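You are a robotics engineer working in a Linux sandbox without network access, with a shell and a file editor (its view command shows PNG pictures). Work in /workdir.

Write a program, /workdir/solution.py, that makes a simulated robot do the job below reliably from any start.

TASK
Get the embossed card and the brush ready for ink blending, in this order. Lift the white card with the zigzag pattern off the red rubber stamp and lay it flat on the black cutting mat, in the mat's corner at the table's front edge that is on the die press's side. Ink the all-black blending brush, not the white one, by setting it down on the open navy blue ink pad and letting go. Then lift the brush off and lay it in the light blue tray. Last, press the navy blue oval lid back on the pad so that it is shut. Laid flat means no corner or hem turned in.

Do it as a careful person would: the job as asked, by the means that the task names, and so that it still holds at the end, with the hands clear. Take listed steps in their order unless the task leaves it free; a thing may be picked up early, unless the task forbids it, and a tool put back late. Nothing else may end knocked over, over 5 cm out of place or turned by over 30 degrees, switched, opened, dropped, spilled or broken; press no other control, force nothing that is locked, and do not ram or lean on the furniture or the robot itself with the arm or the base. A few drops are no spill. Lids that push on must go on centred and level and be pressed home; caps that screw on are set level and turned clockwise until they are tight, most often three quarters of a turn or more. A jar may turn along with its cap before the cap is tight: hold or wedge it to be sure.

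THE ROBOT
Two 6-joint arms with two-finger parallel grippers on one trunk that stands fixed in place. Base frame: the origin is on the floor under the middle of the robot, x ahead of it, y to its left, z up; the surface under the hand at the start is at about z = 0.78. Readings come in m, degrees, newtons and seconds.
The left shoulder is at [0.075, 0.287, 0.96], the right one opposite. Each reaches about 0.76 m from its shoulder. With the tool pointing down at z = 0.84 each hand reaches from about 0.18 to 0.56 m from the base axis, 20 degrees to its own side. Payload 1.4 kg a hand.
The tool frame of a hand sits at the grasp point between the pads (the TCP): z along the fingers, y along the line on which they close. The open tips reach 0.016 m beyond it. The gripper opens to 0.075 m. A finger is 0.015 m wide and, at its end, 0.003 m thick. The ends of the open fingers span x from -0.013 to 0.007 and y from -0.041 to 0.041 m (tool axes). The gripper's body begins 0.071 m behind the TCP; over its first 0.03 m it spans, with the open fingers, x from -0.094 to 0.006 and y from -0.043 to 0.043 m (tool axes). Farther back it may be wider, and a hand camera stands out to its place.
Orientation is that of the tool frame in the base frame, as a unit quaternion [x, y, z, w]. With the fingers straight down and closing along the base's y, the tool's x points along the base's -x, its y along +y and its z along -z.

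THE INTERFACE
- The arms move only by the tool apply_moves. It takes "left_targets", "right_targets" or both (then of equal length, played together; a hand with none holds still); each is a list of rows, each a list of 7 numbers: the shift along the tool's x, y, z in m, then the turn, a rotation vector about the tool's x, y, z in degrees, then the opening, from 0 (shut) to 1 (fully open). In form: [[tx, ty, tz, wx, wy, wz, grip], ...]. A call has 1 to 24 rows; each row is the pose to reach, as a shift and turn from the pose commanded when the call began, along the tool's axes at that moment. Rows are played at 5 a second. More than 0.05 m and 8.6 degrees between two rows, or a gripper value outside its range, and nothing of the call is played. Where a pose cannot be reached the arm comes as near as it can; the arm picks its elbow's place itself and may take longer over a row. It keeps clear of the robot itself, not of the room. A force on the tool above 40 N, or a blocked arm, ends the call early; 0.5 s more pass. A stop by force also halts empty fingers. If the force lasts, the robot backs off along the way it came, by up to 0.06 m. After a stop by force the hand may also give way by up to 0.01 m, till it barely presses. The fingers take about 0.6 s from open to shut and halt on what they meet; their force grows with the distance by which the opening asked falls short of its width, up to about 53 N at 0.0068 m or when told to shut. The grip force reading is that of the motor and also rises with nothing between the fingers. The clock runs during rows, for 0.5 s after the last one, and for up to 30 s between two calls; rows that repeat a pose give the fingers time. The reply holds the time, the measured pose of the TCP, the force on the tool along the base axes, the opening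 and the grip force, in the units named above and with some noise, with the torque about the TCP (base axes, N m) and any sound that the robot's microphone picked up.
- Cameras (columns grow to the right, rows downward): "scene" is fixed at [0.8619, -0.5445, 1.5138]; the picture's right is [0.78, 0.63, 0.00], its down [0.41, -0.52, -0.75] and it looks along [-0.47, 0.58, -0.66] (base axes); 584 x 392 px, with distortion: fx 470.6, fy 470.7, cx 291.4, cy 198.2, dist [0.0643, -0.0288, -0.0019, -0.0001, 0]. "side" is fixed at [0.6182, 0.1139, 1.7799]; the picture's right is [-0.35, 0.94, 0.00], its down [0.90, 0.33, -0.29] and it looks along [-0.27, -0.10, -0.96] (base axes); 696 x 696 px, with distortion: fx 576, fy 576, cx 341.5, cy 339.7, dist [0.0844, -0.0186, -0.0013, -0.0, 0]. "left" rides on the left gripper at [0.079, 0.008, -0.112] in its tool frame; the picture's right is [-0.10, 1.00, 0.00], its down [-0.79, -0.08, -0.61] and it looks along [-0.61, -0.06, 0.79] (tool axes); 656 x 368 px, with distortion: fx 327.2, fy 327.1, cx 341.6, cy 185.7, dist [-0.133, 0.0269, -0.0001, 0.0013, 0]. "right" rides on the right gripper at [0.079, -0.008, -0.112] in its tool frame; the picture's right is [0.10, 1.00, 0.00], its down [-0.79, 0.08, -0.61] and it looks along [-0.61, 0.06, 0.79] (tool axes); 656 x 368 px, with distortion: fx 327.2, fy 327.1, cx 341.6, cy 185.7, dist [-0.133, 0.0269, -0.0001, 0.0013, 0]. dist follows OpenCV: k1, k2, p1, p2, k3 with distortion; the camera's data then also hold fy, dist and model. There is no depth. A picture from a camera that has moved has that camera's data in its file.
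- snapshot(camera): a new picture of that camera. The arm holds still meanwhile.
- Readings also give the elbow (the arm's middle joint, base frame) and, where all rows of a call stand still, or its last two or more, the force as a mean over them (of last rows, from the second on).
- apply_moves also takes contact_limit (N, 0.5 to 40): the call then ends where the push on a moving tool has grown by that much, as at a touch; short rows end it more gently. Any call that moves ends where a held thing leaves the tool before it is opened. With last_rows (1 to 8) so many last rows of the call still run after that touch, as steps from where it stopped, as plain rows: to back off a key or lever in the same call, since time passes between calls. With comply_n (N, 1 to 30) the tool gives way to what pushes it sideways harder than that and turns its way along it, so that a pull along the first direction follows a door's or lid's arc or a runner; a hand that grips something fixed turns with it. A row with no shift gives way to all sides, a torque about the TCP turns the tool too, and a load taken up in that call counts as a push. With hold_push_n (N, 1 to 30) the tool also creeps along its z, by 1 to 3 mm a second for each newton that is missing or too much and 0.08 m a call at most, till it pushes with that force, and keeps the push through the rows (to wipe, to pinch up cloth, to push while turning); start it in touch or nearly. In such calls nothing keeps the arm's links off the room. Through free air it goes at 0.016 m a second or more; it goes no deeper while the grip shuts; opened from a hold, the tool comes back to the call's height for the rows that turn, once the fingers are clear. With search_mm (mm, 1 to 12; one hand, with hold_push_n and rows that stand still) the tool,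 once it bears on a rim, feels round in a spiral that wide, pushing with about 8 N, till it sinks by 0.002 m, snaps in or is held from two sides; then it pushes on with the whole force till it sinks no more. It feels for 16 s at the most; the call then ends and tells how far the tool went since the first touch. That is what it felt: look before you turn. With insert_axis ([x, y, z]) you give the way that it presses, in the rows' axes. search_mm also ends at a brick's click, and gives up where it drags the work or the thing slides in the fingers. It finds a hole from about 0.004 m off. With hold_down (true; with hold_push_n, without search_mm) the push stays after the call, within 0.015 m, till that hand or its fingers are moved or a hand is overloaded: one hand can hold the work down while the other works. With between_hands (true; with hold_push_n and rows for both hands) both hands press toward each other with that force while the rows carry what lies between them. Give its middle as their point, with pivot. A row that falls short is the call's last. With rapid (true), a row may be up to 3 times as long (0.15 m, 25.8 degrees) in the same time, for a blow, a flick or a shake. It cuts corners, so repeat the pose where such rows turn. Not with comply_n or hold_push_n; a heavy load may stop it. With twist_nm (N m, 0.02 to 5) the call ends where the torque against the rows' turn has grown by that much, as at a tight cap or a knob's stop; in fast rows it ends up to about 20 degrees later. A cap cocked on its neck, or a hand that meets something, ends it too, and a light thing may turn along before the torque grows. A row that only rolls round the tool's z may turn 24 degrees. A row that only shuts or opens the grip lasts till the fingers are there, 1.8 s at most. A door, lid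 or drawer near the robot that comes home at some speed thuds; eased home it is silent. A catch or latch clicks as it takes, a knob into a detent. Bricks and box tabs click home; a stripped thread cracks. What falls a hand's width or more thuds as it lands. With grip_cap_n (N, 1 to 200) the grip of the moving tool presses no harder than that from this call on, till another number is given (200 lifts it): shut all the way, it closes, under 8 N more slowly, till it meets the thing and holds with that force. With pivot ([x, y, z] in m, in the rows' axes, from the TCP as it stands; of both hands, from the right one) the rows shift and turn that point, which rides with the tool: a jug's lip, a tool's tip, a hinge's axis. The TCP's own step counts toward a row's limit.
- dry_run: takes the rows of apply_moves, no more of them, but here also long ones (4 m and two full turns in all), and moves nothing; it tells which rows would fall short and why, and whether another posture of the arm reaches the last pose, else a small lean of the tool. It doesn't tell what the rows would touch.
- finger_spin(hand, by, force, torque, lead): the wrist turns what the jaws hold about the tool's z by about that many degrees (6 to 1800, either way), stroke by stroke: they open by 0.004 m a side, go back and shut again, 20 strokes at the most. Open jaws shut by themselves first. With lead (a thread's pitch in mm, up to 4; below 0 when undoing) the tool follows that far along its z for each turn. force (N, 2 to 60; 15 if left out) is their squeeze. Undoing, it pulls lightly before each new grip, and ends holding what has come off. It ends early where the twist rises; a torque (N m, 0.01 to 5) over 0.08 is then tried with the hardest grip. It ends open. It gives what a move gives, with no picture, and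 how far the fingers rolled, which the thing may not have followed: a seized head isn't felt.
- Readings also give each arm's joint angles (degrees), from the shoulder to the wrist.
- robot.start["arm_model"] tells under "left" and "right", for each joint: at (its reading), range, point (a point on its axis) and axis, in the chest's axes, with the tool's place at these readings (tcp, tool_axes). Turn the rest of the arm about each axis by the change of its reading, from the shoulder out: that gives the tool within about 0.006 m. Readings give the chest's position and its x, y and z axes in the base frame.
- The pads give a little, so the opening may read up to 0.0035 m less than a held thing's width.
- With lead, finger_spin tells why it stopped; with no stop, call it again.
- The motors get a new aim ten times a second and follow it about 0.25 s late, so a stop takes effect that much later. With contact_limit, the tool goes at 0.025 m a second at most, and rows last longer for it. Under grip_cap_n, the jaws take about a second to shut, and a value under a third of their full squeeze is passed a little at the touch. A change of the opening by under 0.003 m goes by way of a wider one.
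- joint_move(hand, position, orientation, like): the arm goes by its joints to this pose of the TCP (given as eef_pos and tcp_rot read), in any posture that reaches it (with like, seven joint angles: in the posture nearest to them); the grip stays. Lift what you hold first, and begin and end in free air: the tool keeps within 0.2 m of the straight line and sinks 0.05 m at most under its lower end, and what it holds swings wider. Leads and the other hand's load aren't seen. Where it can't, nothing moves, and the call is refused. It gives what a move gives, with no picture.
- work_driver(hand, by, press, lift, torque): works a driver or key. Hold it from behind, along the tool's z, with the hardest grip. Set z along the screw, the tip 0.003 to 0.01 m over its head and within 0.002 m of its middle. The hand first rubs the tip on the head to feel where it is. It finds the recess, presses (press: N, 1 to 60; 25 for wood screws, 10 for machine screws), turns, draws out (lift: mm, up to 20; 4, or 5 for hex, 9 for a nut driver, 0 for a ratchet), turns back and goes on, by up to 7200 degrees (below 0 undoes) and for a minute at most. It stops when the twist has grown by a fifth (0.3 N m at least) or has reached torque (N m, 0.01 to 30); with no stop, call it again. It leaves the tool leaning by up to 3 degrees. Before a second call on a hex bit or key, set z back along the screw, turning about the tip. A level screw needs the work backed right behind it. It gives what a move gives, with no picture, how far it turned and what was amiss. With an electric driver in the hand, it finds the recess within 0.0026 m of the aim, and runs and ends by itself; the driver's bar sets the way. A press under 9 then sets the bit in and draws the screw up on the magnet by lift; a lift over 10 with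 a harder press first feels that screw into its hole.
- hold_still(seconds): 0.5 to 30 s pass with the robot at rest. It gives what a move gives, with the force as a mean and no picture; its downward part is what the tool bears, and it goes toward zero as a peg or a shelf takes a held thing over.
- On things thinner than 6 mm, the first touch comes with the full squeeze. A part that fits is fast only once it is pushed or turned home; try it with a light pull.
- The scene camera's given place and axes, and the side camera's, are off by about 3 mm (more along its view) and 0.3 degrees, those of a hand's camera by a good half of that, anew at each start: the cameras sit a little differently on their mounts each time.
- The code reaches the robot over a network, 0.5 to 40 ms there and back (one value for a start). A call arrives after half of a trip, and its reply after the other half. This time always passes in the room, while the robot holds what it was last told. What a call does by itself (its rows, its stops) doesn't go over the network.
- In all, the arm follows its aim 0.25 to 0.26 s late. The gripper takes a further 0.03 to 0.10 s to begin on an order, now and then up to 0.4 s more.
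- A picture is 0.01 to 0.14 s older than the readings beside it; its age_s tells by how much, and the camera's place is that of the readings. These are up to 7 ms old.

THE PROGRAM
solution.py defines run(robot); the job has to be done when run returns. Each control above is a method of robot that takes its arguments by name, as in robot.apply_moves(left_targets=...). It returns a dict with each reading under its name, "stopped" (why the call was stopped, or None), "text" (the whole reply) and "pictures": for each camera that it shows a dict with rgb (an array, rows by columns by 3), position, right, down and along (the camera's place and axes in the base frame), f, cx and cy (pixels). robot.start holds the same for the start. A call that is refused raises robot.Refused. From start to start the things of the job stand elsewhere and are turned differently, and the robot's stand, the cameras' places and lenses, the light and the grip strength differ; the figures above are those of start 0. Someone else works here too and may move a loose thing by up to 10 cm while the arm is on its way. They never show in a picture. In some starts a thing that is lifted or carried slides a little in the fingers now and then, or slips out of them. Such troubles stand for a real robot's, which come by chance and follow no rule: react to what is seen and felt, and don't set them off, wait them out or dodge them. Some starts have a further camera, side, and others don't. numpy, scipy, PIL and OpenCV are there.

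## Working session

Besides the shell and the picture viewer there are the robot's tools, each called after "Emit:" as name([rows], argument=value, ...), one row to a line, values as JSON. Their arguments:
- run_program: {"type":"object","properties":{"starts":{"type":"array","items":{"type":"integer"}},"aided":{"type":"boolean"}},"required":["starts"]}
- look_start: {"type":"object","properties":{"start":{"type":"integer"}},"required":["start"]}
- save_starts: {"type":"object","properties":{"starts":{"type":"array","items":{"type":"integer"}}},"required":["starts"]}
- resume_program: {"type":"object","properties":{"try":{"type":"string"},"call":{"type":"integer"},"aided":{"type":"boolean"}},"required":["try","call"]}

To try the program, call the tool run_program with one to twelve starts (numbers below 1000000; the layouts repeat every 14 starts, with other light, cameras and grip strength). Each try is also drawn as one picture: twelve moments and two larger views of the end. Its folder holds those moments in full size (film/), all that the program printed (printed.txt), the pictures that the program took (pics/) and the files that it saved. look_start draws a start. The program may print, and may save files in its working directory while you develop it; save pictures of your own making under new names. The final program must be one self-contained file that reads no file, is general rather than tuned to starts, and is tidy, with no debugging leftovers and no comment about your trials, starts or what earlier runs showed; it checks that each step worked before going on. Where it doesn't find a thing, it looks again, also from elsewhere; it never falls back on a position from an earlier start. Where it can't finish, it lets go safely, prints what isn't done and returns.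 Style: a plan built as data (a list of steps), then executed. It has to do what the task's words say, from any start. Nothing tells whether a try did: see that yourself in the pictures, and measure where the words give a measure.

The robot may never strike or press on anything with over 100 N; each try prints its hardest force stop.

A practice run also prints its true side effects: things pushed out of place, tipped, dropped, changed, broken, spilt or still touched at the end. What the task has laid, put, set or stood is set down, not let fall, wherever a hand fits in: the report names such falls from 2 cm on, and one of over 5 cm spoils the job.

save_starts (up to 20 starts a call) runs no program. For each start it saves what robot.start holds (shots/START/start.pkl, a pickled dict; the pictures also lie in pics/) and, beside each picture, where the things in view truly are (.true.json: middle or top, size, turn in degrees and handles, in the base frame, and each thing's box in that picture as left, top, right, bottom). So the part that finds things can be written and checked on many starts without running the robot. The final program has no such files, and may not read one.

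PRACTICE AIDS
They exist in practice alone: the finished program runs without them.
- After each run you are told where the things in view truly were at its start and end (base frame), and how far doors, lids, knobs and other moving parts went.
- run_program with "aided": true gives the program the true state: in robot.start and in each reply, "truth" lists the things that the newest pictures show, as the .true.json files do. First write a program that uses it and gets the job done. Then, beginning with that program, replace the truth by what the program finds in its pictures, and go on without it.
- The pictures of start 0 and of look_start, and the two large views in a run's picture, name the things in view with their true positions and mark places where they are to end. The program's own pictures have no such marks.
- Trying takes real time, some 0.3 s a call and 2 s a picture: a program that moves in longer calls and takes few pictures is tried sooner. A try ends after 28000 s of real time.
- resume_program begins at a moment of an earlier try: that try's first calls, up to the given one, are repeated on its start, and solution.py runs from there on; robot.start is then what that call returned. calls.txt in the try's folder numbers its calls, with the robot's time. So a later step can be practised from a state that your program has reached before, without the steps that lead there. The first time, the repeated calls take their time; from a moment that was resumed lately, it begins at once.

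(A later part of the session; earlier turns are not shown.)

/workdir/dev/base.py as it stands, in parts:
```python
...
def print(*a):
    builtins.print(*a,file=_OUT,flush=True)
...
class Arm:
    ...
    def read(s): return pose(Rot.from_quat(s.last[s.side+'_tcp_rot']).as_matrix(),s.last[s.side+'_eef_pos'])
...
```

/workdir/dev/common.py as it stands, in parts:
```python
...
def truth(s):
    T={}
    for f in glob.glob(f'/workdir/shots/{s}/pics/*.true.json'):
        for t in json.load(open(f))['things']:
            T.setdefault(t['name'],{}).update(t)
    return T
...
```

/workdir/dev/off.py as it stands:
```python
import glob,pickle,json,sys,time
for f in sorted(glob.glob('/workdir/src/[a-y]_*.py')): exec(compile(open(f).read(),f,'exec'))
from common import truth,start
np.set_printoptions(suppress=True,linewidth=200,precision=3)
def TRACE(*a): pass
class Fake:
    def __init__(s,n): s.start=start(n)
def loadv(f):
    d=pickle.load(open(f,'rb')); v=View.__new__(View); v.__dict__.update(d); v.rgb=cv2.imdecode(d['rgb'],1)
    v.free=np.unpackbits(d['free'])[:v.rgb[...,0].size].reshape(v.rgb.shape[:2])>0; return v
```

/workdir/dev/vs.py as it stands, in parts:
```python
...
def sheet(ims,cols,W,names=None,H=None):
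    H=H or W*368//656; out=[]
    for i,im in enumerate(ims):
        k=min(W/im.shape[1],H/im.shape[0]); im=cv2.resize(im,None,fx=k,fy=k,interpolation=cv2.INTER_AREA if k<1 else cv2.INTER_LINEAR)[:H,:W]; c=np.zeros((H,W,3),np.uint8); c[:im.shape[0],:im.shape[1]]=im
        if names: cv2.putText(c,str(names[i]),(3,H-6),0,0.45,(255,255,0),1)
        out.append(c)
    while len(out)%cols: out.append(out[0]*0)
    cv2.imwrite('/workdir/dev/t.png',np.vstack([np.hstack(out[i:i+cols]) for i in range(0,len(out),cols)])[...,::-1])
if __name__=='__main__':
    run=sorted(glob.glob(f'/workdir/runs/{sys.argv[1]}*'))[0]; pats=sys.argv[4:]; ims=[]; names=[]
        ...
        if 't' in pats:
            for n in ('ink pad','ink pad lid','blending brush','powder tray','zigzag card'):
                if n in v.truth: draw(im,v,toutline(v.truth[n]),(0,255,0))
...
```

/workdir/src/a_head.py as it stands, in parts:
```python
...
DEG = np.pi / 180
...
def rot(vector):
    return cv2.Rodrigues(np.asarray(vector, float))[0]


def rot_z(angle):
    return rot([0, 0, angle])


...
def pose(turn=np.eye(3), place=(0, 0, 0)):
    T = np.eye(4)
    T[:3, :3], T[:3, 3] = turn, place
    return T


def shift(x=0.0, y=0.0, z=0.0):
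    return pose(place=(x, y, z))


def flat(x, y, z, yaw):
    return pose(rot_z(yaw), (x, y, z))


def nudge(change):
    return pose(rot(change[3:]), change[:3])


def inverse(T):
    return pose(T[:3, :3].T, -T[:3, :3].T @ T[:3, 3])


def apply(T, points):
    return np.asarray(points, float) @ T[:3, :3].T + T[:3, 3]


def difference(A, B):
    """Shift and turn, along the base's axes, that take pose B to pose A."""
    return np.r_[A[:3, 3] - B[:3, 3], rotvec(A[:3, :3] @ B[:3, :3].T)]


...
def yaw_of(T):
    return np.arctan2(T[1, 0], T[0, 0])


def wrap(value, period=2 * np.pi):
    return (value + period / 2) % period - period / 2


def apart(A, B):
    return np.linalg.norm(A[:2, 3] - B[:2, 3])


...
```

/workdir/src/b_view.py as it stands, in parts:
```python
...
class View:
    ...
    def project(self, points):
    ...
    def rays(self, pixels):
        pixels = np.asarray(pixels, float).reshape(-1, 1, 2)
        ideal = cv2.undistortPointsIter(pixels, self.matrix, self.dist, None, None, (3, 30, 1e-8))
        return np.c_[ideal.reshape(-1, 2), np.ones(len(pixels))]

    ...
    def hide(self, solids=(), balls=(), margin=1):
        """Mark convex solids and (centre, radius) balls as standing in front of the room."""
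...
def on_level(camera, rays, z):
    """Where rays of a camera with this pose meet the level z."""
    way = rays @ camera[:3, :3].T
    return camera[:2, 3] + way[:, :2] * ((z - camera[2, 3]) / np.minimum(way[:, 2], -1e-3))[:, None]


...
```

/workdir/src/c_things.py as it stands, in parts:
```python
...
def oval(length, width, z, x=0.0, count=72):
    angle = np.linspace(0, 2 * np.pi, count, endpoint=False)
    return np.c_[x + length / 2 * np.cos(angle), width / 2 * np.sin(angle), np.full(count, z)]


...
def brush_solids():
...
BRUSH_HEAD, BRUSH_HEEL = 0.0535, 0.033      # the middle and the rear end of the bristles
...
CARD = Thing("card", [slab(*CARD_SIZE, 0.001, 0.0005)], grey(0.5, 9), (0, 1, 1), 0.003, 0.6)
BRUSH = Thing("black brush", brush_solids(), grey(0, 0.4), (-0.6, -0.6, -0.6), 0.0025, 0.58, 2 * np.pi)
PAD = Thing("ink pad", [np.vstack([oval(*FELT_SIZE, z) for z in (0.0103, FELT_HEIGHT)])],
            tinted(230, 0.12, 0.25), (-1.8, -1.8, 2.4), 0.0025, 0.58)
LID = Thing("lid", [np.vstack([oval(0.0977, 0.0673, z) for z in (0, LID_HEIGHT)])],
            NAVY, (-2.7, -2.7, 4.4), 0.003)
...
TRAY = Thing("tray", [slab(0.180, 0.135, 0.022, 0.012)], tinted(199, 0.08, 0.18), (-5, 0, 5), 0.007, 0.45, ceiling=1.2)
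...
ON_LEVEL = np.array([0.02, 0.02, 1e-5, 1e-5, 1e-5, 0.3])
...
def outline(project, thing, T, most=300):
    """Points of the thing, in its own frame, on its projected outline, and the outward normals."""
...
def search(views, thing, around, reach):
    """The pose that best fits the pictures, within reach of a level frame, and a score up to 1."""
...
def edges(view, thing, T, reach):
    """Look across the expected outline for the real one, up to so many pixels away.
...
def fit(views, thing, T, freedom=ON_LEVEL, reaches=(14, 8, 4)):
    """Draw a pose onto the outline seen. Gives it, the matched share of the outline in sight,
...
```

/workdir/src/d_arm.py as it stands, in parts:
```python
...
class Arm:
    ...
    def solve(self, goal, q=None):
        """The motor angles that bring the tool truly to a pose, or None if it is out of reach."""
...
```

```bash
cd /workdir/dev; cat > t15.py <<'E'
from vs import *
NAME={BRUSH:'blending brush',PAD:'ink pad',LID:'ink pad lid',TRAY:'powder tray',CARD:'zigzag card'}
def tp(v,th):
    t=v.truth[NAME[th]]
    T=flat(*t['centre'],t['yaw']*DEG)
    if th is BRUSH: T=T@pose(rot([0,-t['tilt']*DEG*(t['tilt']>4),0]))
    return T@shift(z=-t['size'][2]/2+0.001*(th is BRUSH))
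def V(k):
    r,n=k.split(':'); return loadv(glob.glob(f'/workdir/runs/{r.replace("_","_start")}/v{int(n):03d}*')[0])
def overlay(v,th,T,zoom=2,size=(300,368)):
    im=cv2.resize(v.rgb,None,fx=zoom,fy=zoom,interpolation=cv2.INTER_CUBIC)
    im=(255*(im/255.)**0.7).astype(np.uint8)
    p,n=outline(v.project,th,T); U=v.project(apply(T,p))
    for u in U: cv2.circle(im,tuple(np.round((u+0.5)*zoom-0.5).astype(int).tolist()),1,(255,0,0),-1)
    for u in edges(v,th,T,4)[2]: cv2.circle(im,tuple(np.round((u+0.5)*zoom-0.5).astype(int).tolist()),1,(0,255,0),-1)
    c=int(np.clip(np.median(U[:,0])-size[0]/2,0,v.rgb.shape[1]-size[0]))
    return im[:,c*zoom:(c+size[0])*zoom]
if __name__=='__main__':
    ims=[];names=[]
    for k in sys.argv[1:]:
        v=V(k); G=tp(v,BRUSH)
        T,m,_=max((fit([v],BRUSH,shift(dx,dy)@G,ON_LEVEL+[0,0,0.002,0,0.02,0],(20,10,4)) for dx in(-0.006,0.006) for dy in (-0.006,0.006)),key=lambda f:f[1])
        ims.append(overlay(v,BRUSH,T,size=(220,368))); names.append(f'{k} {m:.2f}')
    sheet(ims,4,440,names,H=736)
E
python t15.py 014_2:94 014_2:108 014_2:119 014_4:168 014_8:105 013_1:133 013_1:149 014_4:161
```

```text
(no output)
```

View /workdir/dev/t.png

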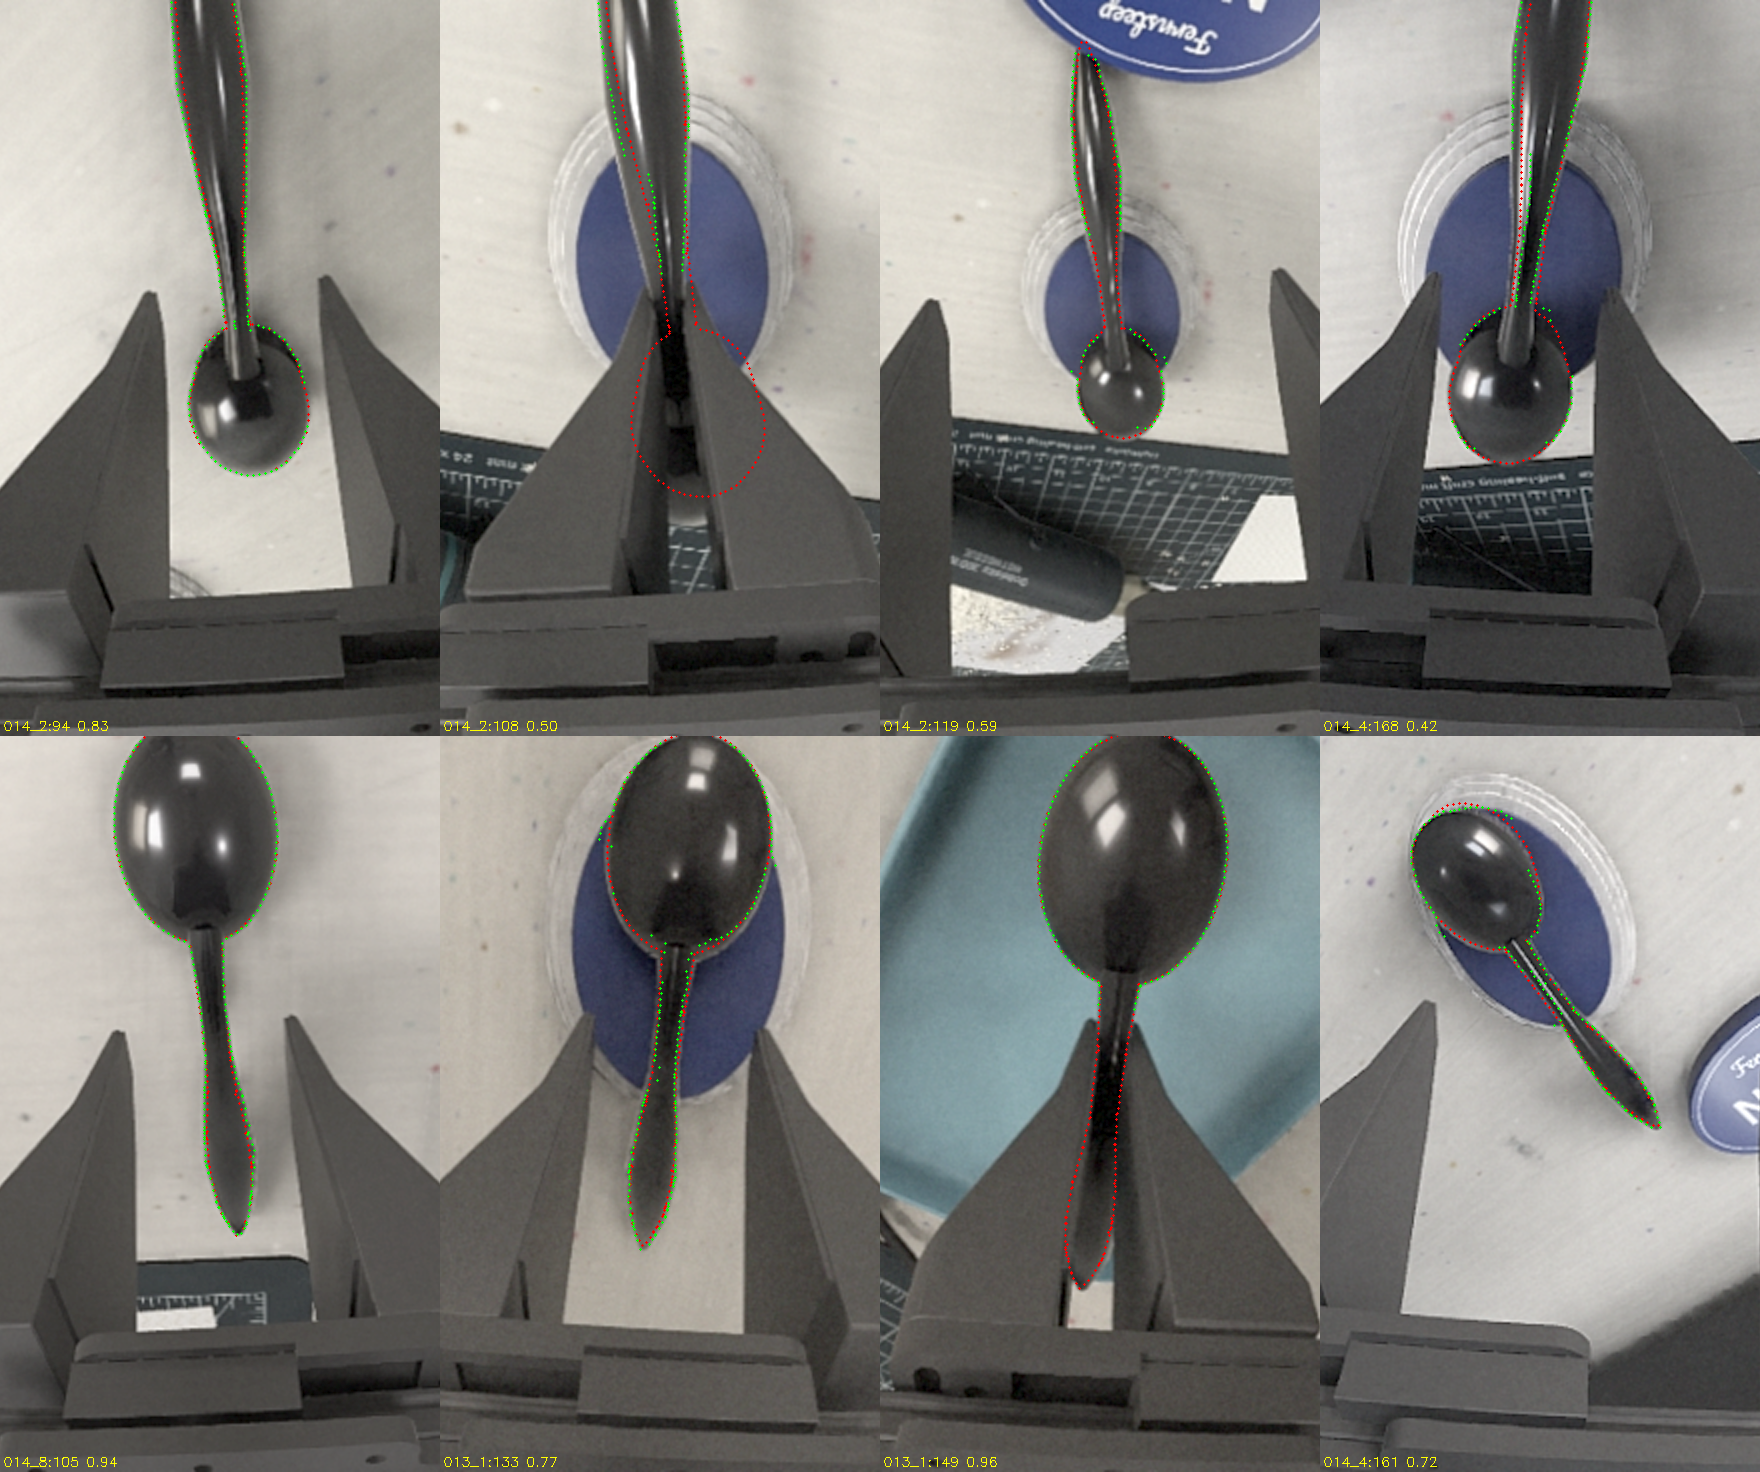

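```bash
cd /workdir/dev; sed -i 's/(-0.6, -0.6, -0.6), 0.0025/(0.3, 0.3, -2.4), 0.0025/' ../src/c_things.py; cat > t16.py <<'E'
from t15 import *
items=[]
for f in sorted(glob.glob('../runs/01[34]_*/v*_left.pkl')+glob.glob('../runs/01[34]_*/v*_right.pkl')):
    v=loadv(f)
    if NAME[BRUSH] not in v.truth: continue
    G=tp(v,BRUSH); c=apply(inverse(v.pose),G[:3,3])
    if c[2]<0.05 or np.linalg.norm(c)>0.3: continue
    u=v.project(G[:3,3])
    if not(80<u[0]<580 and -20<u[1]<300): continue
    T,m,s=max((fit([v],BRUSH,shift(dx,dy)@G,ON_LEVEL+[0,0,0.002,0,0.02,0],(20,10,4)) for dx in(-0.006,0.006) for dy in (-0.006,0.006)),key=lambda f:f[1])
    print(f[8:-4],round(m,2),round(s,2),(difference(T,G)*[1e3,1e3,1e3,57,57,57]).round(1),round(G[2,3],3),v.width)
    items.append((f,T,G,m,s))
pickle.dump(items,open('brush_items.pkl','wb'))
E
time python t16.py
```

```text
013_start1/v078_left 0.87 1.0 [ -5.5 -12.7   2.3  -0.3  -0.3  -0.2] 0.78 0.075
013_start1/v082_left 0.92 0.74 [ -4.2 -14.2   2.    1.4   1.5  -0.4] 0.78 0.0359
013_start1/v091_left 0.72 0.4 [ -2.8 -14.8   7.    1.3   0.1   1. ] 0.818 0.0059
013_start1/v094_left 0.73 0.39 [ -2.  -11.9   4.6   0.9   0.1   1.2] 0.818 0.0059
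013_start1/v096_left 0.85 0.37 [-1.1 -8.8  7.3  1.1  0.2  0.9] 0.797 0.0059
013_start1/v106_left 0.79 0.37 [-2.7 -5.2  5.2  0.8  0.1  0.1] 0.79 0.0059
013_start1/v111_left 0.84 1.0 [-2.4 -9.3  2.4 -0.   0.1  0.7] 0.79 0.0749
013_start1/v129_right 0.91 1.0 [-0.9  5.  -0.9  1.9  0.2  0.6] 0.79 0.075
013_start1/v133_right 0.89 0.95 [-0.3  4.2  1.6  1.8  0.1  0.5] 0.79 0.0359
013_start1/v146_right 0.96 0.43 [ 0.8  0.5  1.9  0.2 -0.3 -0.1] 0.817 0.0059
013_start1/v149_right 0.96 0.43 [ 0.8  1.1  2.5  0.1 -0.2 -0.7] 0.817 0.0059
013_start1/v151_right 0.96 0.43 [ 0.9  1.5  1.5  0.3 -0.4 -0.1] 0.792 0.0059
013_start1/v154_right 0.95 0.42 [ 1.   2.2  1.8  0.2 -0.2  0.5] 0.784 0.0059
013_start1/v159_right 0.95 1.0 [-0.3  0.8  2.2  0.  -0.1 -0.4] 0.784 0.0749
014_start0/v081_left 0.94 1.0 [-3.  -1.5  2.4 -0.3  0.1  0.2] 0.78 0.075
014_start0/v086_left 0.96 0.94 [-3.4 -3.1  3.2 -0.5  0.1  0.2] 0.78 0.036
014_start0/v099_left 0.96 0.45 [-3.6 -1.6  3.4 -0.1  0.1 -0.6] 0.816 0.006
014_start0/v102_left 0.83 0.45 [-2.3 -0.5  1.5 -0.1  0.  -1. ] 0.82 0.006
014_start0/v104_left 0.69 0.46 [-1.6 -0.1  0.7 -0.2  0.  -0.5] 0.799 0.006
014_start0/v107_left 0.64 0.44 [-2.4  0.1  0.7  0.   0.   0.2] 0.79 0.006
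014_start0/v113_left 0.82 1.0 [-2.4 -0.4  0.8  0.9 -0.5 -0.2] 0.79 0.0748
014_start0/v133_right 0.82 0.86 [-2.8  6.   1.   0.2 -0.   0.4] 0.79 0.075
014_start0/v138_right 0.87 1.0 [-2.7  6.9 -1.1  1.4 -0.6  0.3] 0.79 0.075
014_start0/v140_right 0.8 0.89 [-3.5  6.   0.5  0.1  0.   0.5] 0.79 0.075
014_start0/v144_right 0.84 0.89 [-2.3  5.   1.1  1.  -0.5  0.1] 0.79 0.036
014_start0/v156_right 0.92 0.44 [-2.1  0.1  1.6 -0.3 -0.1 -0.5] 0.818 0.006
014_start0/v159_right 0.92 0.43 [-2.2 -0.5  1.6 -0.3 -0.1 -0.6] 0.818 0.006
014_start0/v161_right 0.86 0.43 [-2.   0.2  0.7 -0.4 -0.2  0.2] 0.792 0.006
014_start0/v167_right 0.92 0.44 [-2.3 -1.   0.9 -0.5 -0.2 -0.8] 0.784 0.006
014_start0/v173_right 0.91 1.0 [-2.6  0.8  2.1 -0.3 -0.1 -0.3] 0.784 0.0748
014_start10/v017_left 0.87 0.74 [-1.1 -1.4  1.9  0.2  0.1 -0.8] 0.78 0.0751
014_start10/v019_left 0.92 1.0 [-1.7  1.5  1.6 -0.1 -0.  -0.9] 0.78 0.0751
014_start10/v021_left 0.89 0.36 [-2.7  2.4  0.3  0.1  0.  -1.6] 0.78 0.0751
014_start10/v096_left 0.97 1.0 [ 0.6  1.8  0.9  0.2  0.1 -0.2] 0.78 0.0751
014_start10/v100_left 0.96 0.94 [ 0.3  2.1  1.5  0.   0.  -0.4] 0.78 0.036
014_start10/v115_left 0.96 0.48 [-2.6 -0.8  2.6 -0.2 -0.1  0. ] 0.818 0.0058
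014_start10/v118_left 0.92 0.47 [-2.2  0.8  0.4  0.1  0.1 -0.1] 0.819 0.0058
014_start10/v120_left 0.83 0.48 [-3.8 -1.2 -0.8 -0.1 -0.1  0.2] 0.8 0.0058
014_start10/v123_left 0.76 0.48 [-3.4 -0.8 -1.4 -0.5 -0.4  0. ] 0.791 0.0058
014_start10/v129_left 0.87 1.0 [-3.   0.5  0.6 -0.7 -0.5 -0.2] 0.79 0.0748
014_start10/v131_left 0.79 0.91 [-0.4  1.6  1.9  0.1  0.1 -0.2] 0.79 0.0748
014_start10/v140_left 0.75 1.0 [-3.1 -0.2 -1.7 -0.8 -0.6 -0.2] 0.79 0.0748
014_start10/v142_left 0.8 0.9 [-1.2  1.4  0.8  0.2  0.2 -0.2] 0.79 0.0748
014_start10/v146_left 0.81 1.0 [-2.3 -1.6 -2.3 -1.4 -1.  -0.6] 0.79 0.036
014_start10/v155_left 0.86 0.48 [-6.  -3.9  1.7 -0.3  0.3  0. ] 0.818 0.0058
014_start10/v158_left 0.91 0.48 [-6.3 -4.   2.3 -0.2  0.2  0.4] 0.817 0.0058
014_start10/v160_left 0.85 0.48 [-6.3 -2.7  2.8 -0.2  0.2 -0.7] 0.793 0.0058
014_start10/v171_left 0.66 0.49 [-6.6 -1.9  3.8  0.3 -0.3  0.2] 0.784 0.0058
014_start10/v177_left 0.95 1.0 [-4.5 -1.7  3.3 -0.5  0.5  0.2] 0.784 0.0748
014_start2/v088_left 0.86 1.0 [-8.4 -3.5  2.4 -0.1 -0.2  0.3] 0.78 0.0749
014_start2/v094_left 0.83 0.77 [-7.4 -4.9  3.   0.9  1.3 -0.1] 0.78 0.0358
014_start2/v105_left 0.77 0.4 [-4.1 -6.4  4.6 -0.2  0.7 -2.3] 0.818 0.0058
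014_start2/v108_left 0.64 0.39 [-6.1 -6.9  3.1 -0.2  0.6  1.8] 0.817 0.0058
014_start2/v110_left 0.64 0.39 [-4.8 -7.   3.1 -0.4  0.4  1.7] 0.798 0.0058
014_start2/v113_left 0.61 0.39 [-5.6 -7.   3.1 -0.5  0.4  1.7] 0.791 0.0058
014_start2/v119_left 0.81 1.0 [-8.7 -9.8  2.2  0.1 -0.4  0.2] 0.79 0.0749
014_start2/v122_left 0.8 1.0 [-5.9 -5.9  0.5 -0.3  0.9 -0.2] 0.79 0.0749
014_start2/v124_left 0.76 1.0 [-7.3 -7.1  0.7  0.1 -0.2  0.1] 0.79 0.0749
014_start3/v095_right 0.94 1.0 [ 4.6  8.8  2.5  0.3 -0.2  0.3] 0.78 0.075
014_start3/v100_right 0.87 0.72 [ 8.   9.9  3.8 -0.9  0.8  0. ] 0.78 0.036
014_start3/v111_right 0.7 0.38 [ 8.2  8.   6.  -1.1  0.1  0.5] 0.817 0.0058
014_start3/v114_right 0.7 0.38 [ 7.   7.   3.  -0.7  0.1 -1.5] 0.821 0.0058
014_start3/v116_right 0.7 0.37 [ 7.8  5.7  5.4 -0.9  0.2 -0.9] 0.802 0.0058
014_start3/v119_right 0.9 0.36 [ 7.   3.8  7.1 -1.2  0.3 -0.6] 0.791 0.0058
014_start3/v125_right 0.88 1.0 [ 7.   3.6  2.6 -0.5  0.2 -0.8] 0.79 0.0749
014_start3/v133_right 0.87 1.0 [ 5.9  5.6  1.4 -0.1  0.1 -0.6] 0.79 0.0749
014_start3/v137_right 0.78 0.7 [ 6.   4.9  2.6 -0.8  0.2 -0.6] 0.79 0.0358
014_start3/v148_right 0.7 0.38 [ 7.   9.   4.5 -0.8 -0.3 -2.3] 0.818 0.0058
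014_start3/v151_right 0.71 0.38 [ 8.4  7.9  5.7 -1.1 -0.3 -0.5] 0.817 0.0058
014_start3/v153_right 0.91 0.38 [ 8.8  5.   7.2 -1.3 -0.4 -0. ] 0.795 0.0058
014_start3/v157_right 0.93 0.39 [ 8.4  5.3  6.7 -1.2 -0.4 -0. ] 0.784 0.0058
014_start3/v163_right 0.95 1.0 [ 7.9  2.9  0.9 -0.7 -0.2  0. ] 0.784 0.0749
014_start4/v029_left 0.94 0.95 [-4.   6.1  1.   0.3  0.9 -0.8] 0.78 0.0749
014_start4/v031_left 0.9 0.32 [-3.3  7.8  2.4  0.   0.2  0.3] 0.78 0.0749
014_start4/v095_left 0.71 1.0 [-7.8  1.7  1.9 -0.2 -0.7  0.3] 0.78 0.0749
014_start4/v099_left 0.93 0.45 [-7.8 -0.   1.8  0.  -0.4  0.6] 0.78 0.0359
014_start4/v105_left 0.79 1.0 [-7.1  0.8  0.7 -0.   0.4 -0.3] 0.78 0.0749
014_start4/v109_left 0.74 0.7 [-7.4  1.4  2.4 -0.1  1.7 -0.6] 0.78 0.0359
014_start4/v126_left 0.62 0.42 [ 2.1 -4.1  1.9  0.1  0.4 -3.1] 0.816 0.0059
014_start4/v129_left 0.56 0.39 [-9.2  0.4  0.6  0.   0.2  0.3] 0.816 0.0059
014_start4/v131_left 0.66 0.39 [-10.    0.1  -2.7  -0.2   0.1   1.1] 0.794 0.0059
014_start4/v134_left 0.56 0.39 [-11.8   2.6  -0.8  -0.2   0.2   1.7] 0.79 0.0059
014_start4/v140_left 0.75 1.0 [-8.1 -1.3  1.9 -0.4 -0.9  0.6] 0.79 0.0749
014_start4/v158_right 0.67 1.0 [-5.4  8.2  1.7 -0.  -0.5 -0.6] 0.79 0.0749
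014_start4/v161_right 0.81 1.0 [-1.   6.9  1.1  0.5  1.6 -0.2] 0.79 0.0749
014_start4/v168_right 0.47 0.72 [-2.3  7.1  0.2  0.  -0.5 -1. ] 0.79 0.0359
014_start4/v174_right 0.71 1.0 [-6.4  9.   1.9 -0.1 -0.6 -0.4] 0.79 0.0749
014_start4/v178_right 0.5 0.75 [-1.2  6.5  0.2  0.3  1.2  0.3] 0.79 0.0359
014_start4/v184_right 0.72 1.0 [-6.1  8.9  1.4 -0.1 -0.7 -0.5] 0.79 0.0749
014_start4/v188_right 0.49 0.73 [-2.3  7.2 -0.1  0.  -0.5 -1. ] 0.79 0.0359
014_start4/v194_right 0.74 1.0 [-5.   8.8  0.3 -0.2 -1.1 -0.5] 0.79 0.0749
014_start4/v198_right 0.5 0.76 [-1.7  6.6  0.4  0.2  1.   0.2] 0.79 0.0359
014_start4/v204_right 0.72 1.0 [-5.6  8.9 -0.3 -0.2 -0.8 -0.3] 0.79 0.0749
014_start4/v210_right 0.49 0.76 [-2.3  7.4  0.2 -0.  -0.7 -1. ] 0.79 0.0359
014_start4/v216_right 0.72 1.0 [-6.5  9.1  1.4 -0.2 -0.9 -0.4] 0.79 0.0749
014_start4/v219_right 0.82 1.0 [-0.9  7.1  0.9  0.5  1.7 -0.1] 0.79 0.0749
014_start4/v225_right 0.48 0.68 [-2.4  7.3 -0.6  0.  -0.5 -0.9] 0.79 0.0359
014_start4/v231_right 0.7 1.0 [-5.2  8.6  0.6 -0.2 -0.8 -0.5] 0.79 0.0749
014_start4/v235_right 0.48 0.74 [-3.2  8.5 -0.3 -0.  -0.6 -0.8] 0.79 0.0359
014_start4/v241_right 0.74 1.0 [-6.6  9.2  1.  -0.1 -0.6 -0.3] 0.79 0.0749
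014_start4/v245_right 0.53 0.75 [-2.6  7.6 -0.6 -0.  -0.6 -1. ] 0.79 0.0359
014_start8/v018_left 0.72 0.73 [ 2.6  3.3  2.1  0.  -0.3  0. ] 0.78 0.0749
014_start8/v021_left 0.93 0.67 [ 2.   1.8 -1.4  0.  -0.5 -1.3] 0.78 0.0749
014_start8/v101_left 0.97 1.0 [-1.9  4.5  2.9  0.  -0.3 -0.4] 0.78 0.0749
014_start8/v105_left 0.94 0.92 [-1.7  4.9  2.4  0.  -0.2 -0.4] 0.78 0.0359
014_start8/v114_left 0.96 0.43 [-4.4  2.6  2.8  0.2  0.  -0.7] 0.813 0.0059
014_start8/v117_left 0.88 0.44 [-3.4  4.6  1.1  0.3  0.  -0.5] 0.817 0.0059
014_start8/v120_left 0.96 0.44 [-3.3  1.9  3.3  0.2  0.  -0.1] 0.813 0.0059
014_start8/v123_left 0.96 0.44 [-3.5  1.8  3.1  0.1  0.  -0.6] 0.813 0.0059
014_start8/v126_left 0.88 0.44 [-3.7  4.   1.2  0.3  0.   0.5] 0.818 0.0059
014_start8/v129_left 0.96 0.44 [-3.4  1.7  3.7  0.4  0.  -0.7] 0.811 0.0059
014_start8/v174_left 0.96 1.0 [-1.4  4.3  2.5  0.  -0.3 -0.7] 0.78 0.0749
014_start8/v178_left 0.94 0.94 [-1.   2.9  2.5  0.  -0.1 -1. ] 0.78 0.0359
014_start8/v187_left 0.96 0.45 [-3.5  2.2  3.   0.   0.  -0.5] 0.813 0.0059
014_start8/v190_left 0.9 0.45 [-3.6  4.   0.9  0.1  0.  -0. ] 0.819 0.0059
014_start8/v193_left 0.96 0.45 [-3.3  1.6  3.4  0.2  0.  -0.4] 0.813 0.0059
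014_start8/v196_left 0.96 0.44 [-4.   1.5  3.3  0.2  0.  -0.5] 0.813 0.0059
014_start8/v199_left 0.88 0.45 [-3.2  4.2  1.3  0.2  0.   0.5] 0.819 0.0059
014_start8/v202_left 0.96 0.44 [-4.   1.8  3.1  0.1  0.  -0.4] 0.814 0.0059
014_start8/v239_left 0.96 1.0 [-1.7  4.6  3.1  0.  -0.3 -0.6] 0.78 0.0749
014_start8/v250_left 0.84 0.39 [-0.2  5.   1.9 -0.  -0.7 -0.3] 0.78 0.0749
014_start8/v256_left 0.94 0.89 [-2.   6.   2.3  0.   0.3 -0.6] 0.78 0.0359
014_start8/v269_left 0.96 0.44 [-3.8  1.5  3.1  0.1  0.  -0.5] 0.818 0.0059
014_start8/v272_left 0.88 0.44 [-3.8  3.9  2.1  0.5  0.   0.1] 0.819 0.0059
014_start8/v275_left 0.96 0.44 [-3.1  1.7  3.3  0.2  0.  -0.8] 0.814 0.0059
014_start8/v278_left 0.96 0.44 [-4.2  2.   3.1  0.2  0.  -0.4] 0.814 0.0059
014_start8/v281_left 0.82 0.44 [-3.6  4.   1.9  0.5  0.   0.4] 0.818 0.0059
014_start8/v283_left 0.84 0.44 [-3.7  1.9  0.2  0.3  0.1 -0.4] 0.799 0.0059
014_start8/v286_left 0.73 0.44 [-3.6  1.  -0.3  0.   0.  -0.2] 0.79 0.0059
014_start8/v292_left 0.89 1.0 [-3.8  3.5  1.5 -1.2 -0.  -0.2] 0.79 0.0749
014_start8/v294_left 0.8 1.0 [-3.1  3.2  1.7 -1.1 -0.1 -0. ] 0.79 0.0749
014_start8/v296_left 0.85 0.83 [-3.7  1.   2.7 -0.7  0.1 -0.6] 0.79 0.0749
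014_start8/v304_left 0.88 1.0 [-4.3  3.4  1.8 -1.1 -0.  -0.3] 0.79 0.0749
014_start8/v306_left 0.81 1.0 [-3.3  2.9  1.  -1.2 -0.1 -0.1] 0.79 0.0749
014_start8/v308_left 0.82 0.83 [-2.9  0.9  1.1 -0.5  0.  -0.5] 0.79 0.0749
014_start8/v312_left 0.9 0.93 [-4.   0.8  1.2 -1.3  0.  -0.6] 0.79 0.0359
014_start8/v322_left 0.94 0.45 [-7.7  1.4  5.7  0.3 -0.5 -0.2] 0.816 0.0059
014_start8/v325_left 0.94 0.45 [-7.5  1.3  7.1  0.6 -0.9 -0.3] 0.808 0.0059
014_start8/v327_left 0.91 0.45 [-8.7  2.3  5.1  0.5 -0.9 -1.7] 0.785 0.0059
014_start8/v338_left 0.88 0.46 [-9.7  1.6  5.3  0.4 -0.6 -1.7] 0.784 0.0059
014_start8/v344_left 0.73 1.0 [-5.9  2.8  4.6  0.1 -0.1  0.3] 0.784 0.0749
014_start8/v347_left 0.83 1.0 [-1.7  2.9  2.1  0.  -0.   0.1] 0.784 0.0749
real	0m21.648s
user	0m21.274s
sys	0m0.501s
```

```bash
cd /workdir/dev; cat > t17.py <<'E'
from t15 import *
items=pickle.load(open('brush_items.pkl','rb'))
items=[it for i,it in enumerate(items) if it[3]>0.55 and not('start8' in it[0] and i%3)]
XS=[-0.076,-0.072,-0.065,-0.055,-0.043,-0.032,-0.02,-0.008,0.004,0.018,0.036]
old=np.array([(-0.076, 0.007, 0.002, 0.003), (-0.065, 0.009, 0.008, 0.009), (-0.055, 0.011, 0.011, 0.0135),(-0.040, 0.013, 0.0125, 0.016), (-0.025, 0.016, 0.011, 0.0135), (-0.010, 0.018, 0.0075, 0.009),(0.000, 0.019, 0.006, 0.0065), (0.018, 0.020, 0.006, 0.006), (0.036, 0.019, 0.0075, 0.0075)])
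n=len(XS)
p0=np.r_[np.concatenate([np.interp(XS,old[:,0],old[:,k]) for k in (1,2,3)]),0.047,0.034,0.0535,0.92*0.02,0.015,0.024]
def make(p):
    ribs=[oval(w,h,x,count=16)[:,[2,0,1]]+[0,0,z] for x,z,w,h in zip(XS,*p[:3*n].reshape(3,n))]
    L,W,X,s0,z1,z2=p[3*n:]
    head=[oval(L*s,W*s,z,X,36) for z,s in ((0,s0/0.02),(z1,1),(z1+(z2-z1)*0.45,.88),(z1+(z2-z1)*.8,.6),(z2,.2))]
    return [np.vstack(head)]+[np.vstack(q) for q in zip(ribs,ribs[1:])]
def dist(v,T,S,P):
    D=np.full(len(P),1e9)
    for s in S:
        h=cv2.convexHull(v.project(apply(T,s)).astype(np.float32))[:,0].astype(float); e=np.roll(h,-1,0)-h; l=np.linalg.norm(e,axis=1); k=l>1e-3
        nn=np.c_[e[k,1],-e[k,0]]/l[k,None]
        D=np.minimum(D,(P@nn.T-(h[k]*nn).sum(1)).max(1))
    return D
Vs=[[loadv(f),T,G] for f,T,G,_,_ in items]; p=p0.copy(); FR=np.array([0.02,0.02,0.0015,0.003,0.015,0.3])
for it in range(6):
    S=BRUSH.solids=make(p); Sd=[make(p+e) for e in np.eye(len(p))*2e-4]
    H=np.diag(np.full(len(p),0.002**-2)); g=H@(p-p0); ms=[]
    D2=np.zeros((3*(n-2),len(p)))
    for k in range(3):
        for i in range(n-2): D2[k*(n-2)+i,k*n+i:k*n+i+3]=[1,-2,1]
    H=H+D2.T@D2/0.0003**2; g=g+D2.T@D2@(p-p0)/0.0003**2
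    for a in Vs:
        v,T,G=a; B=flat(*T[:2,3],G[2,3],yaw_of(T))@pose(rot_z(-yaw_of(G))@G[:3,:3])
        T,m,_=fit([v],BRUSH,B,FR,(10,5,4)); a[1]=T; ms.append(m)
        P=edges(v,BRUSH,T,5)[2]; r=dist(v,T,S,P); w=0.1/(1+(r/1.0)**2)
        Jp=np.stack([(dist(v,T,s,P)-r)/2e-4 for s in Sd],1); Jc=np.stack([(dist(v,T@nudge(e),S,P)-r)/2e-4 for e in np.eye(6)*2e-4],1)
        A=Jc.T@(Jc*w[:,None])+np.diag(FR**-2); Bm=Jp.T@(Jc*w[:,None])
        H+=Jp.T@(Jp*w[:,None])-Bm@np.linalg.solve(A,Bm.T); g+=Jp.T@(w*r)
    p=p-np.linalg.solve(H,g); print(it,np.percentile(ms,[0,10,25,50,90]).round(2))
print(np.c_[XS,p[:3*n].reshape(3,n).T].__mul__(1000).round(1).tolist(),(p[3*n:]*1000).round(1))
E
time python t17.py
```

```text
0 [0.53 0.61 0.69 0.81 0.95]
1 [0.59 0.75 0.81 0.89 0.96]
2 [0.6  0.76 0.82 0.9  0.96]
3 [0.57 0.77 0.81 0.9  0.96]
4 [0.58 0.77 0.82 0.9  0.96]
5 [0.58 0.77 0.82 0.9  0.96]
[[-76.0, 7.6, 3.1, 2.9], [-72.0, 8.1, 5.1, 5.0], [-65.0, 9.2, 9.0, 8.8], [-55.0, 11.1, 12.3, 13.4], [-43.0, 12.6, 14.1, 15.4], [-32.0, 14.5, 14.0, 14.7], [-20.0, 16.3, 11.8, 12.2], [-8.0, 17.7, 8.4, 8.8], [4.0, 18.5, 6.3, 6.7], [18.0, 19.1, 5.8, 6.4], [36.0, 17.9, 7.1, 7.9]] [48.5 34.6 55.3 17.7 13.8 24.5]
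real	0m56.299s
user	0m55.656s
sys	0m0.721s
```

```bash
cd /workdir/src; cat > ../dev/ed.py <<'E'
def sub(f,a,b):
    f='/workdir/src/'+[x for x in __import__('os').listdir('/workdir/src') if x.startswith(f)][0]
    s=open(f).read(); assert s.count(a)>=1,(f,a); open(f,'w').write(s.replace(a,b))
def block(f,a,z,b):
    """replace from the start of a up to (not including) z"""
    f='/workdir/src/'+[x for x in __import__('os').listdir('/workdir/src') if x.startswith(f)][0]
    s=open(f).read(); i=s.index(a); j=s.index(z,i+1) if z else len(s); open(f,'w').write(s[:i]+b+s[j:])
E
cd ../dev; python - <<'E'
from ed import *
block('c','def brush_solids','@dataclass(eq','''def brush_solids():
    spine = [(-77.5, 7.6, 3), (-66.7, 9.2, 9), (-56.7, 11, 12.6), (-44.7, 12.6, 14.3), (-33.7, 14.5, 14.2),
             (-21.7, 16.3, 12), (-9.7, 17.7, 8.5), (2.3, 18.5, 6.4), (16.3, 19, 6), (34.3, 18, 7.3)]
    ribs = [oval(girth, girth, x, count=16)[:, [2, 0, 1]] + [0, 0, z] for x, z, girth in np.array(spine) / 1000]
    head = [oval(0.0485 * size, 0.0346 * size, z, BRUSH_HEAD, 36)
            for z, size in ((0, 0.89), (0.0138, 1), (0.0186, 0.88), (0.0224, 0.6), (0.0245, 0.2))]
    return [np.vstack(head)] + [np.vstack(pair) for pair in zip(ribs, ribs[1:])]


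''')
E
cat > t18.py <<'E'
from t15 import *
from multiprocessing import Pool
def job(f):
    rng=np.random.default_rng(abs(hash(f))%1000); out=[]
    for th in (BRUSH,PAD,LID,TRAY,CARD):
        v=loadv(f)
        if any(NAME[k] not in v.truth for k in NAME): continue
        if th is CARD:
            c=np.array(v.truth[NAME[CARD]]['own_corners']); e=c[3]-c[0]; G=flat(*c.mean(0)-[0,0,.001],np.arctan2(e[1],e[0]))
            if np.ptp(c[:,2])>0.003: continue
        else: G=tp(v,th)
        if th in (PAD,TRAY):
            for k in (BRUSH,LID):
                if tp(v,k)[2,3]>0.783: v.hide([apply(tp(v,k),s) for s in k.solids],margin=14 if v.rgb.shape[0]==368 else 2)
        hand=v.rgb.shape[:2]==(368,656)
        def conf(T):
            px=th.grain*3*v.focal/np.linalg.norm((v.pose-T)[:3,3]); a=int(np.clip(px,5,24)); return fit([v],th,T,reaches=(a,a//2+1,4))
        if hand:
            s=on_level(v.pose,v.rays([[rng.uniform(100,550),rng.uniform(30,250)]]),0.78)[0]
            if np.hypot(*s)>0.9 or s[0]<0.17: continue
        else: s=np.array([rng.uniform(0.25,0.5)+0.3*(th is CARD),rng.uniform(-0.4,0.4)])
        for c in (s,G[:2,3]+rng.uniform(-.03,.03,2)):
            T,sc=search([v],th,shift(*c,0.78+0.006*(th is CARD)),0.14)
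            near=apart(T,G)<0.03
            if G[2,3]>0.792 and apart(T,G)<0.08: continue
            if near: T=flat(*T[:2,3],G[2,3],yaw_of(T))@pose(rot_z(-yaw_of(G))@G[:3,:3])
            T,m,s_=conf(T); ok=apart(T,G)<0.018 and abs(wrap(yaw_of(T)-yaw_of(G),th.period))<8*DEG
            out.append((th.name,f[8:-4],hand,bool(ok),sc,m,s_,T[:2,3].round(2),np.linalg.norm((v.pose-T)[:3,3])))
    return out
if __name__=='__main__':
    F=sorted(glob.glob('../runs/01[34]_*/v*.pkl')); print(len(F))
    R=sum(Pool(2).map(job,F),[]); pickle.dump(R,open('fp.pkl','wb'))
E
cat > t18b.py <<'E'
import pickle,numpy as np
R=pickle.load(open('fp.pkl','rb'))
for n in sorted({r[0] for r in R}):
    for hand in (True,False):
        t=[r for r in R if r[0]==n and r[2]==hand and r[3] and r[6]>0.5 and (r[8]<0.33 or not hand)]; f=[r for r in R if r[0]==n and r[2]==hand and not r[3] and r[6]>0.33]
        print(n,'hand' if hand else 'fixed',len(t),'true m',np.percentile([r[5] for r in t],[0,3,10,25,50]).round(2),'| false',[(r[1].replace('start',''),round(float(r[5]),2),round(float(r[6]),2),round(r[4],2)) for r in sorted(f,key=lambda r:-r[5])[:4]])
E
export OMP_NUM_THREADS=1; time python t18.py; python t18b.py
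```

```text
495
black brush hand 136 true m [0.28 0.66 0.69 0.79 0.87] | false [('014_4/v014_left', 0.86, 1.0, 0.8), ('014_4/v014_left', 0.86, 1.0, 0.8), ('014_4/v012_left', 0.82, 1.0, 0.74), ('014_8/v239_left', 0.77, 0.33, 0.44)]
black brush fixed 134 true m [0.58 0.67 0.8  0.86 0.9 ] | false [('014_8/v006_side', 0.72, 0.62, 0.41), ('014_8/v008_side', 0.72, 0.62, 0.41), ('014_8/v004_scene', 0.66, 0.74, 0.4), ('014_8/v234_scene', 0.65, 1.0, 0.37)]
card hand 45 true m [0.51 0.61 0.73 0.75 0.81] | false [('014_8/v090_left', 0.9, 0.39, 0.54), ('014_8/v166_left', 0.88, 0.39, 0.54), ('014_4/v148_right', 0.84, 0.37, 0.47), ('014_2/v014_left', 0.77, 0.35, 0.44)]
card fixed 134 true m [0.4  0.83 0.87 0.89 0.93] | false [('013_1/v004_side', 0.96, 1.0, 0.85), ('013_1/v115_side', 0.96, 1.0, 0.85), ('013_1/v162_side', 0.96, 1.0, 0.83), ('014_4/v004_side', 0.96, 1.0, 0.96)]
ink pad hand 111 true m [0.88 0.9  0.93 0.94 0.95] | false [('014_4/v012_left', 0.88, 0.64, 0.69), ('013_1/v111_left', 0.86, 0.54, 0.63), ('014_10/v140_left', 0.8, 0.57, 0.63), ('014_2/v119_left', 0.8, 0.34, 0.54)]
ink pad fixed 129 true m [0.39 0.82 0.83 0.86 0.86] | false [('014_2/v008_side', 0.59, 1.0, 0.5), ('014_3/v167_side', 0.57, 1.0, 0.7), ('014_0/v117_side', 0.57, 1.0, 0.72), ('014_3/v128_side', 0.57, 1.0, 0.68)]
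lid hand 173 true m [0.56 0.63 0.76 0.84 0.93] | false [('014_10/v013_left', 0.83, 0.4, 0.62), ('014_10/v013_left', 0.82, 0.4, 0.62), ('014_8/v222_left', 0.81, 0.5, 0.63), ('014_8/v150_left', 0.79, 0.51, 0.64)]
lid fixed 140 true m [0.78 0.79 0.85 0.86 0.88] | false [('014_4/v004_scene', 0.5, 1.0, 0.55), ('014_4/v090_scene', 0.47, 1.0, 0.55), ('014_8/v006_side', 0.45, 1.0, 0.54), ('013_1/v004_scene', 0.45, 1.0, 0.54)]
tray hand 66 true m [0.43 0.47 0.51 0.55 0.6 ] | false [('014_2/v094_left', 0.92, 0.38, 0.4), ('014_4/v134_left', 0.8, 0.37, 0.42), ('014_4/v131_left', 0.74, 0.38, 0.43), ('014_4/v129_left', 0.66, 0.47, 0.5)]
tray fixed 142 true m [0.42 0.45 0.48 0.63 0.68] | false [('014_10/v007_scene', 0.42, 1.0, 0.37), ('013_1/v008_scene', 0.41, 1.0, 0.41), ('014_3/v081_side', 0.39, 1.0, 0.41), ('014_0/v004_side', 0.34, 1.0, 0.38)]
real	2m50.933s
user	5m31.944s
sys	0m1.434s
```

```bash
cd /workdir/dev; cat > t19.py <<'E'
from t15 import *
R=pickle.load(open('fp.pkl','rb')); TH={t.name:t for t in NAME}
ims=[];names=[]
def add(r):
    v=loadv(f'../runs/{r[1]}.pkl'); th=TH[r[0]]
    T,_=search([v],th,shift(*r[7],0.78+0.006*(th is CARD)),0.015)
    px=th.grain*3*v.focal/np.linalg.norm((v.pose-T)[:3,3]); a=int(np.clip(px,5,24)); T,m,s=fit([v],th,T,reaches=(a,a//2+1,4))
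    im=v.rgb.copy(); p,_=outline(v.project,th,T)
    for u in v.project(apply(T,p)): cv2.circle(im,tuple(np.round(u).astype(int).tolist()),1,(255,0,0),-1)
    for u in edges(v,th,T,4)[2]: cv2.circle(im,tuple(np.round(u).astype(int).tolist()),1,(0,255,0),-1)
    ims.append(im); names.append(f'{r[0]} {r[1][4:]} {r[3]} {m:.2f} {s:.2f}')
for n,k,j in (('black brush',2,1),('ink pad',2,0),('lid',2,2),('tray',1,3),('card',2,1)):
    f={r[1]:r for r in R if r[0]==n and not r[3] and r[6]>0.45 and r[2] and '014_start4/v01' not in r[1]}
    for r in sorted(f.values(),key=lambda r:-r[5])[:k]: add(r)
    f={r[1]:r for r in R if r[0]==n and r[3] and r[6]>0.5 and r[2] and r[8]<0.33}
    for r in sorted(f.values(),key=lambda r:r[5])[:j]: add(r)
sheet(ims,4,480,names)
E
python t19.py
```

```text
(no output)
```

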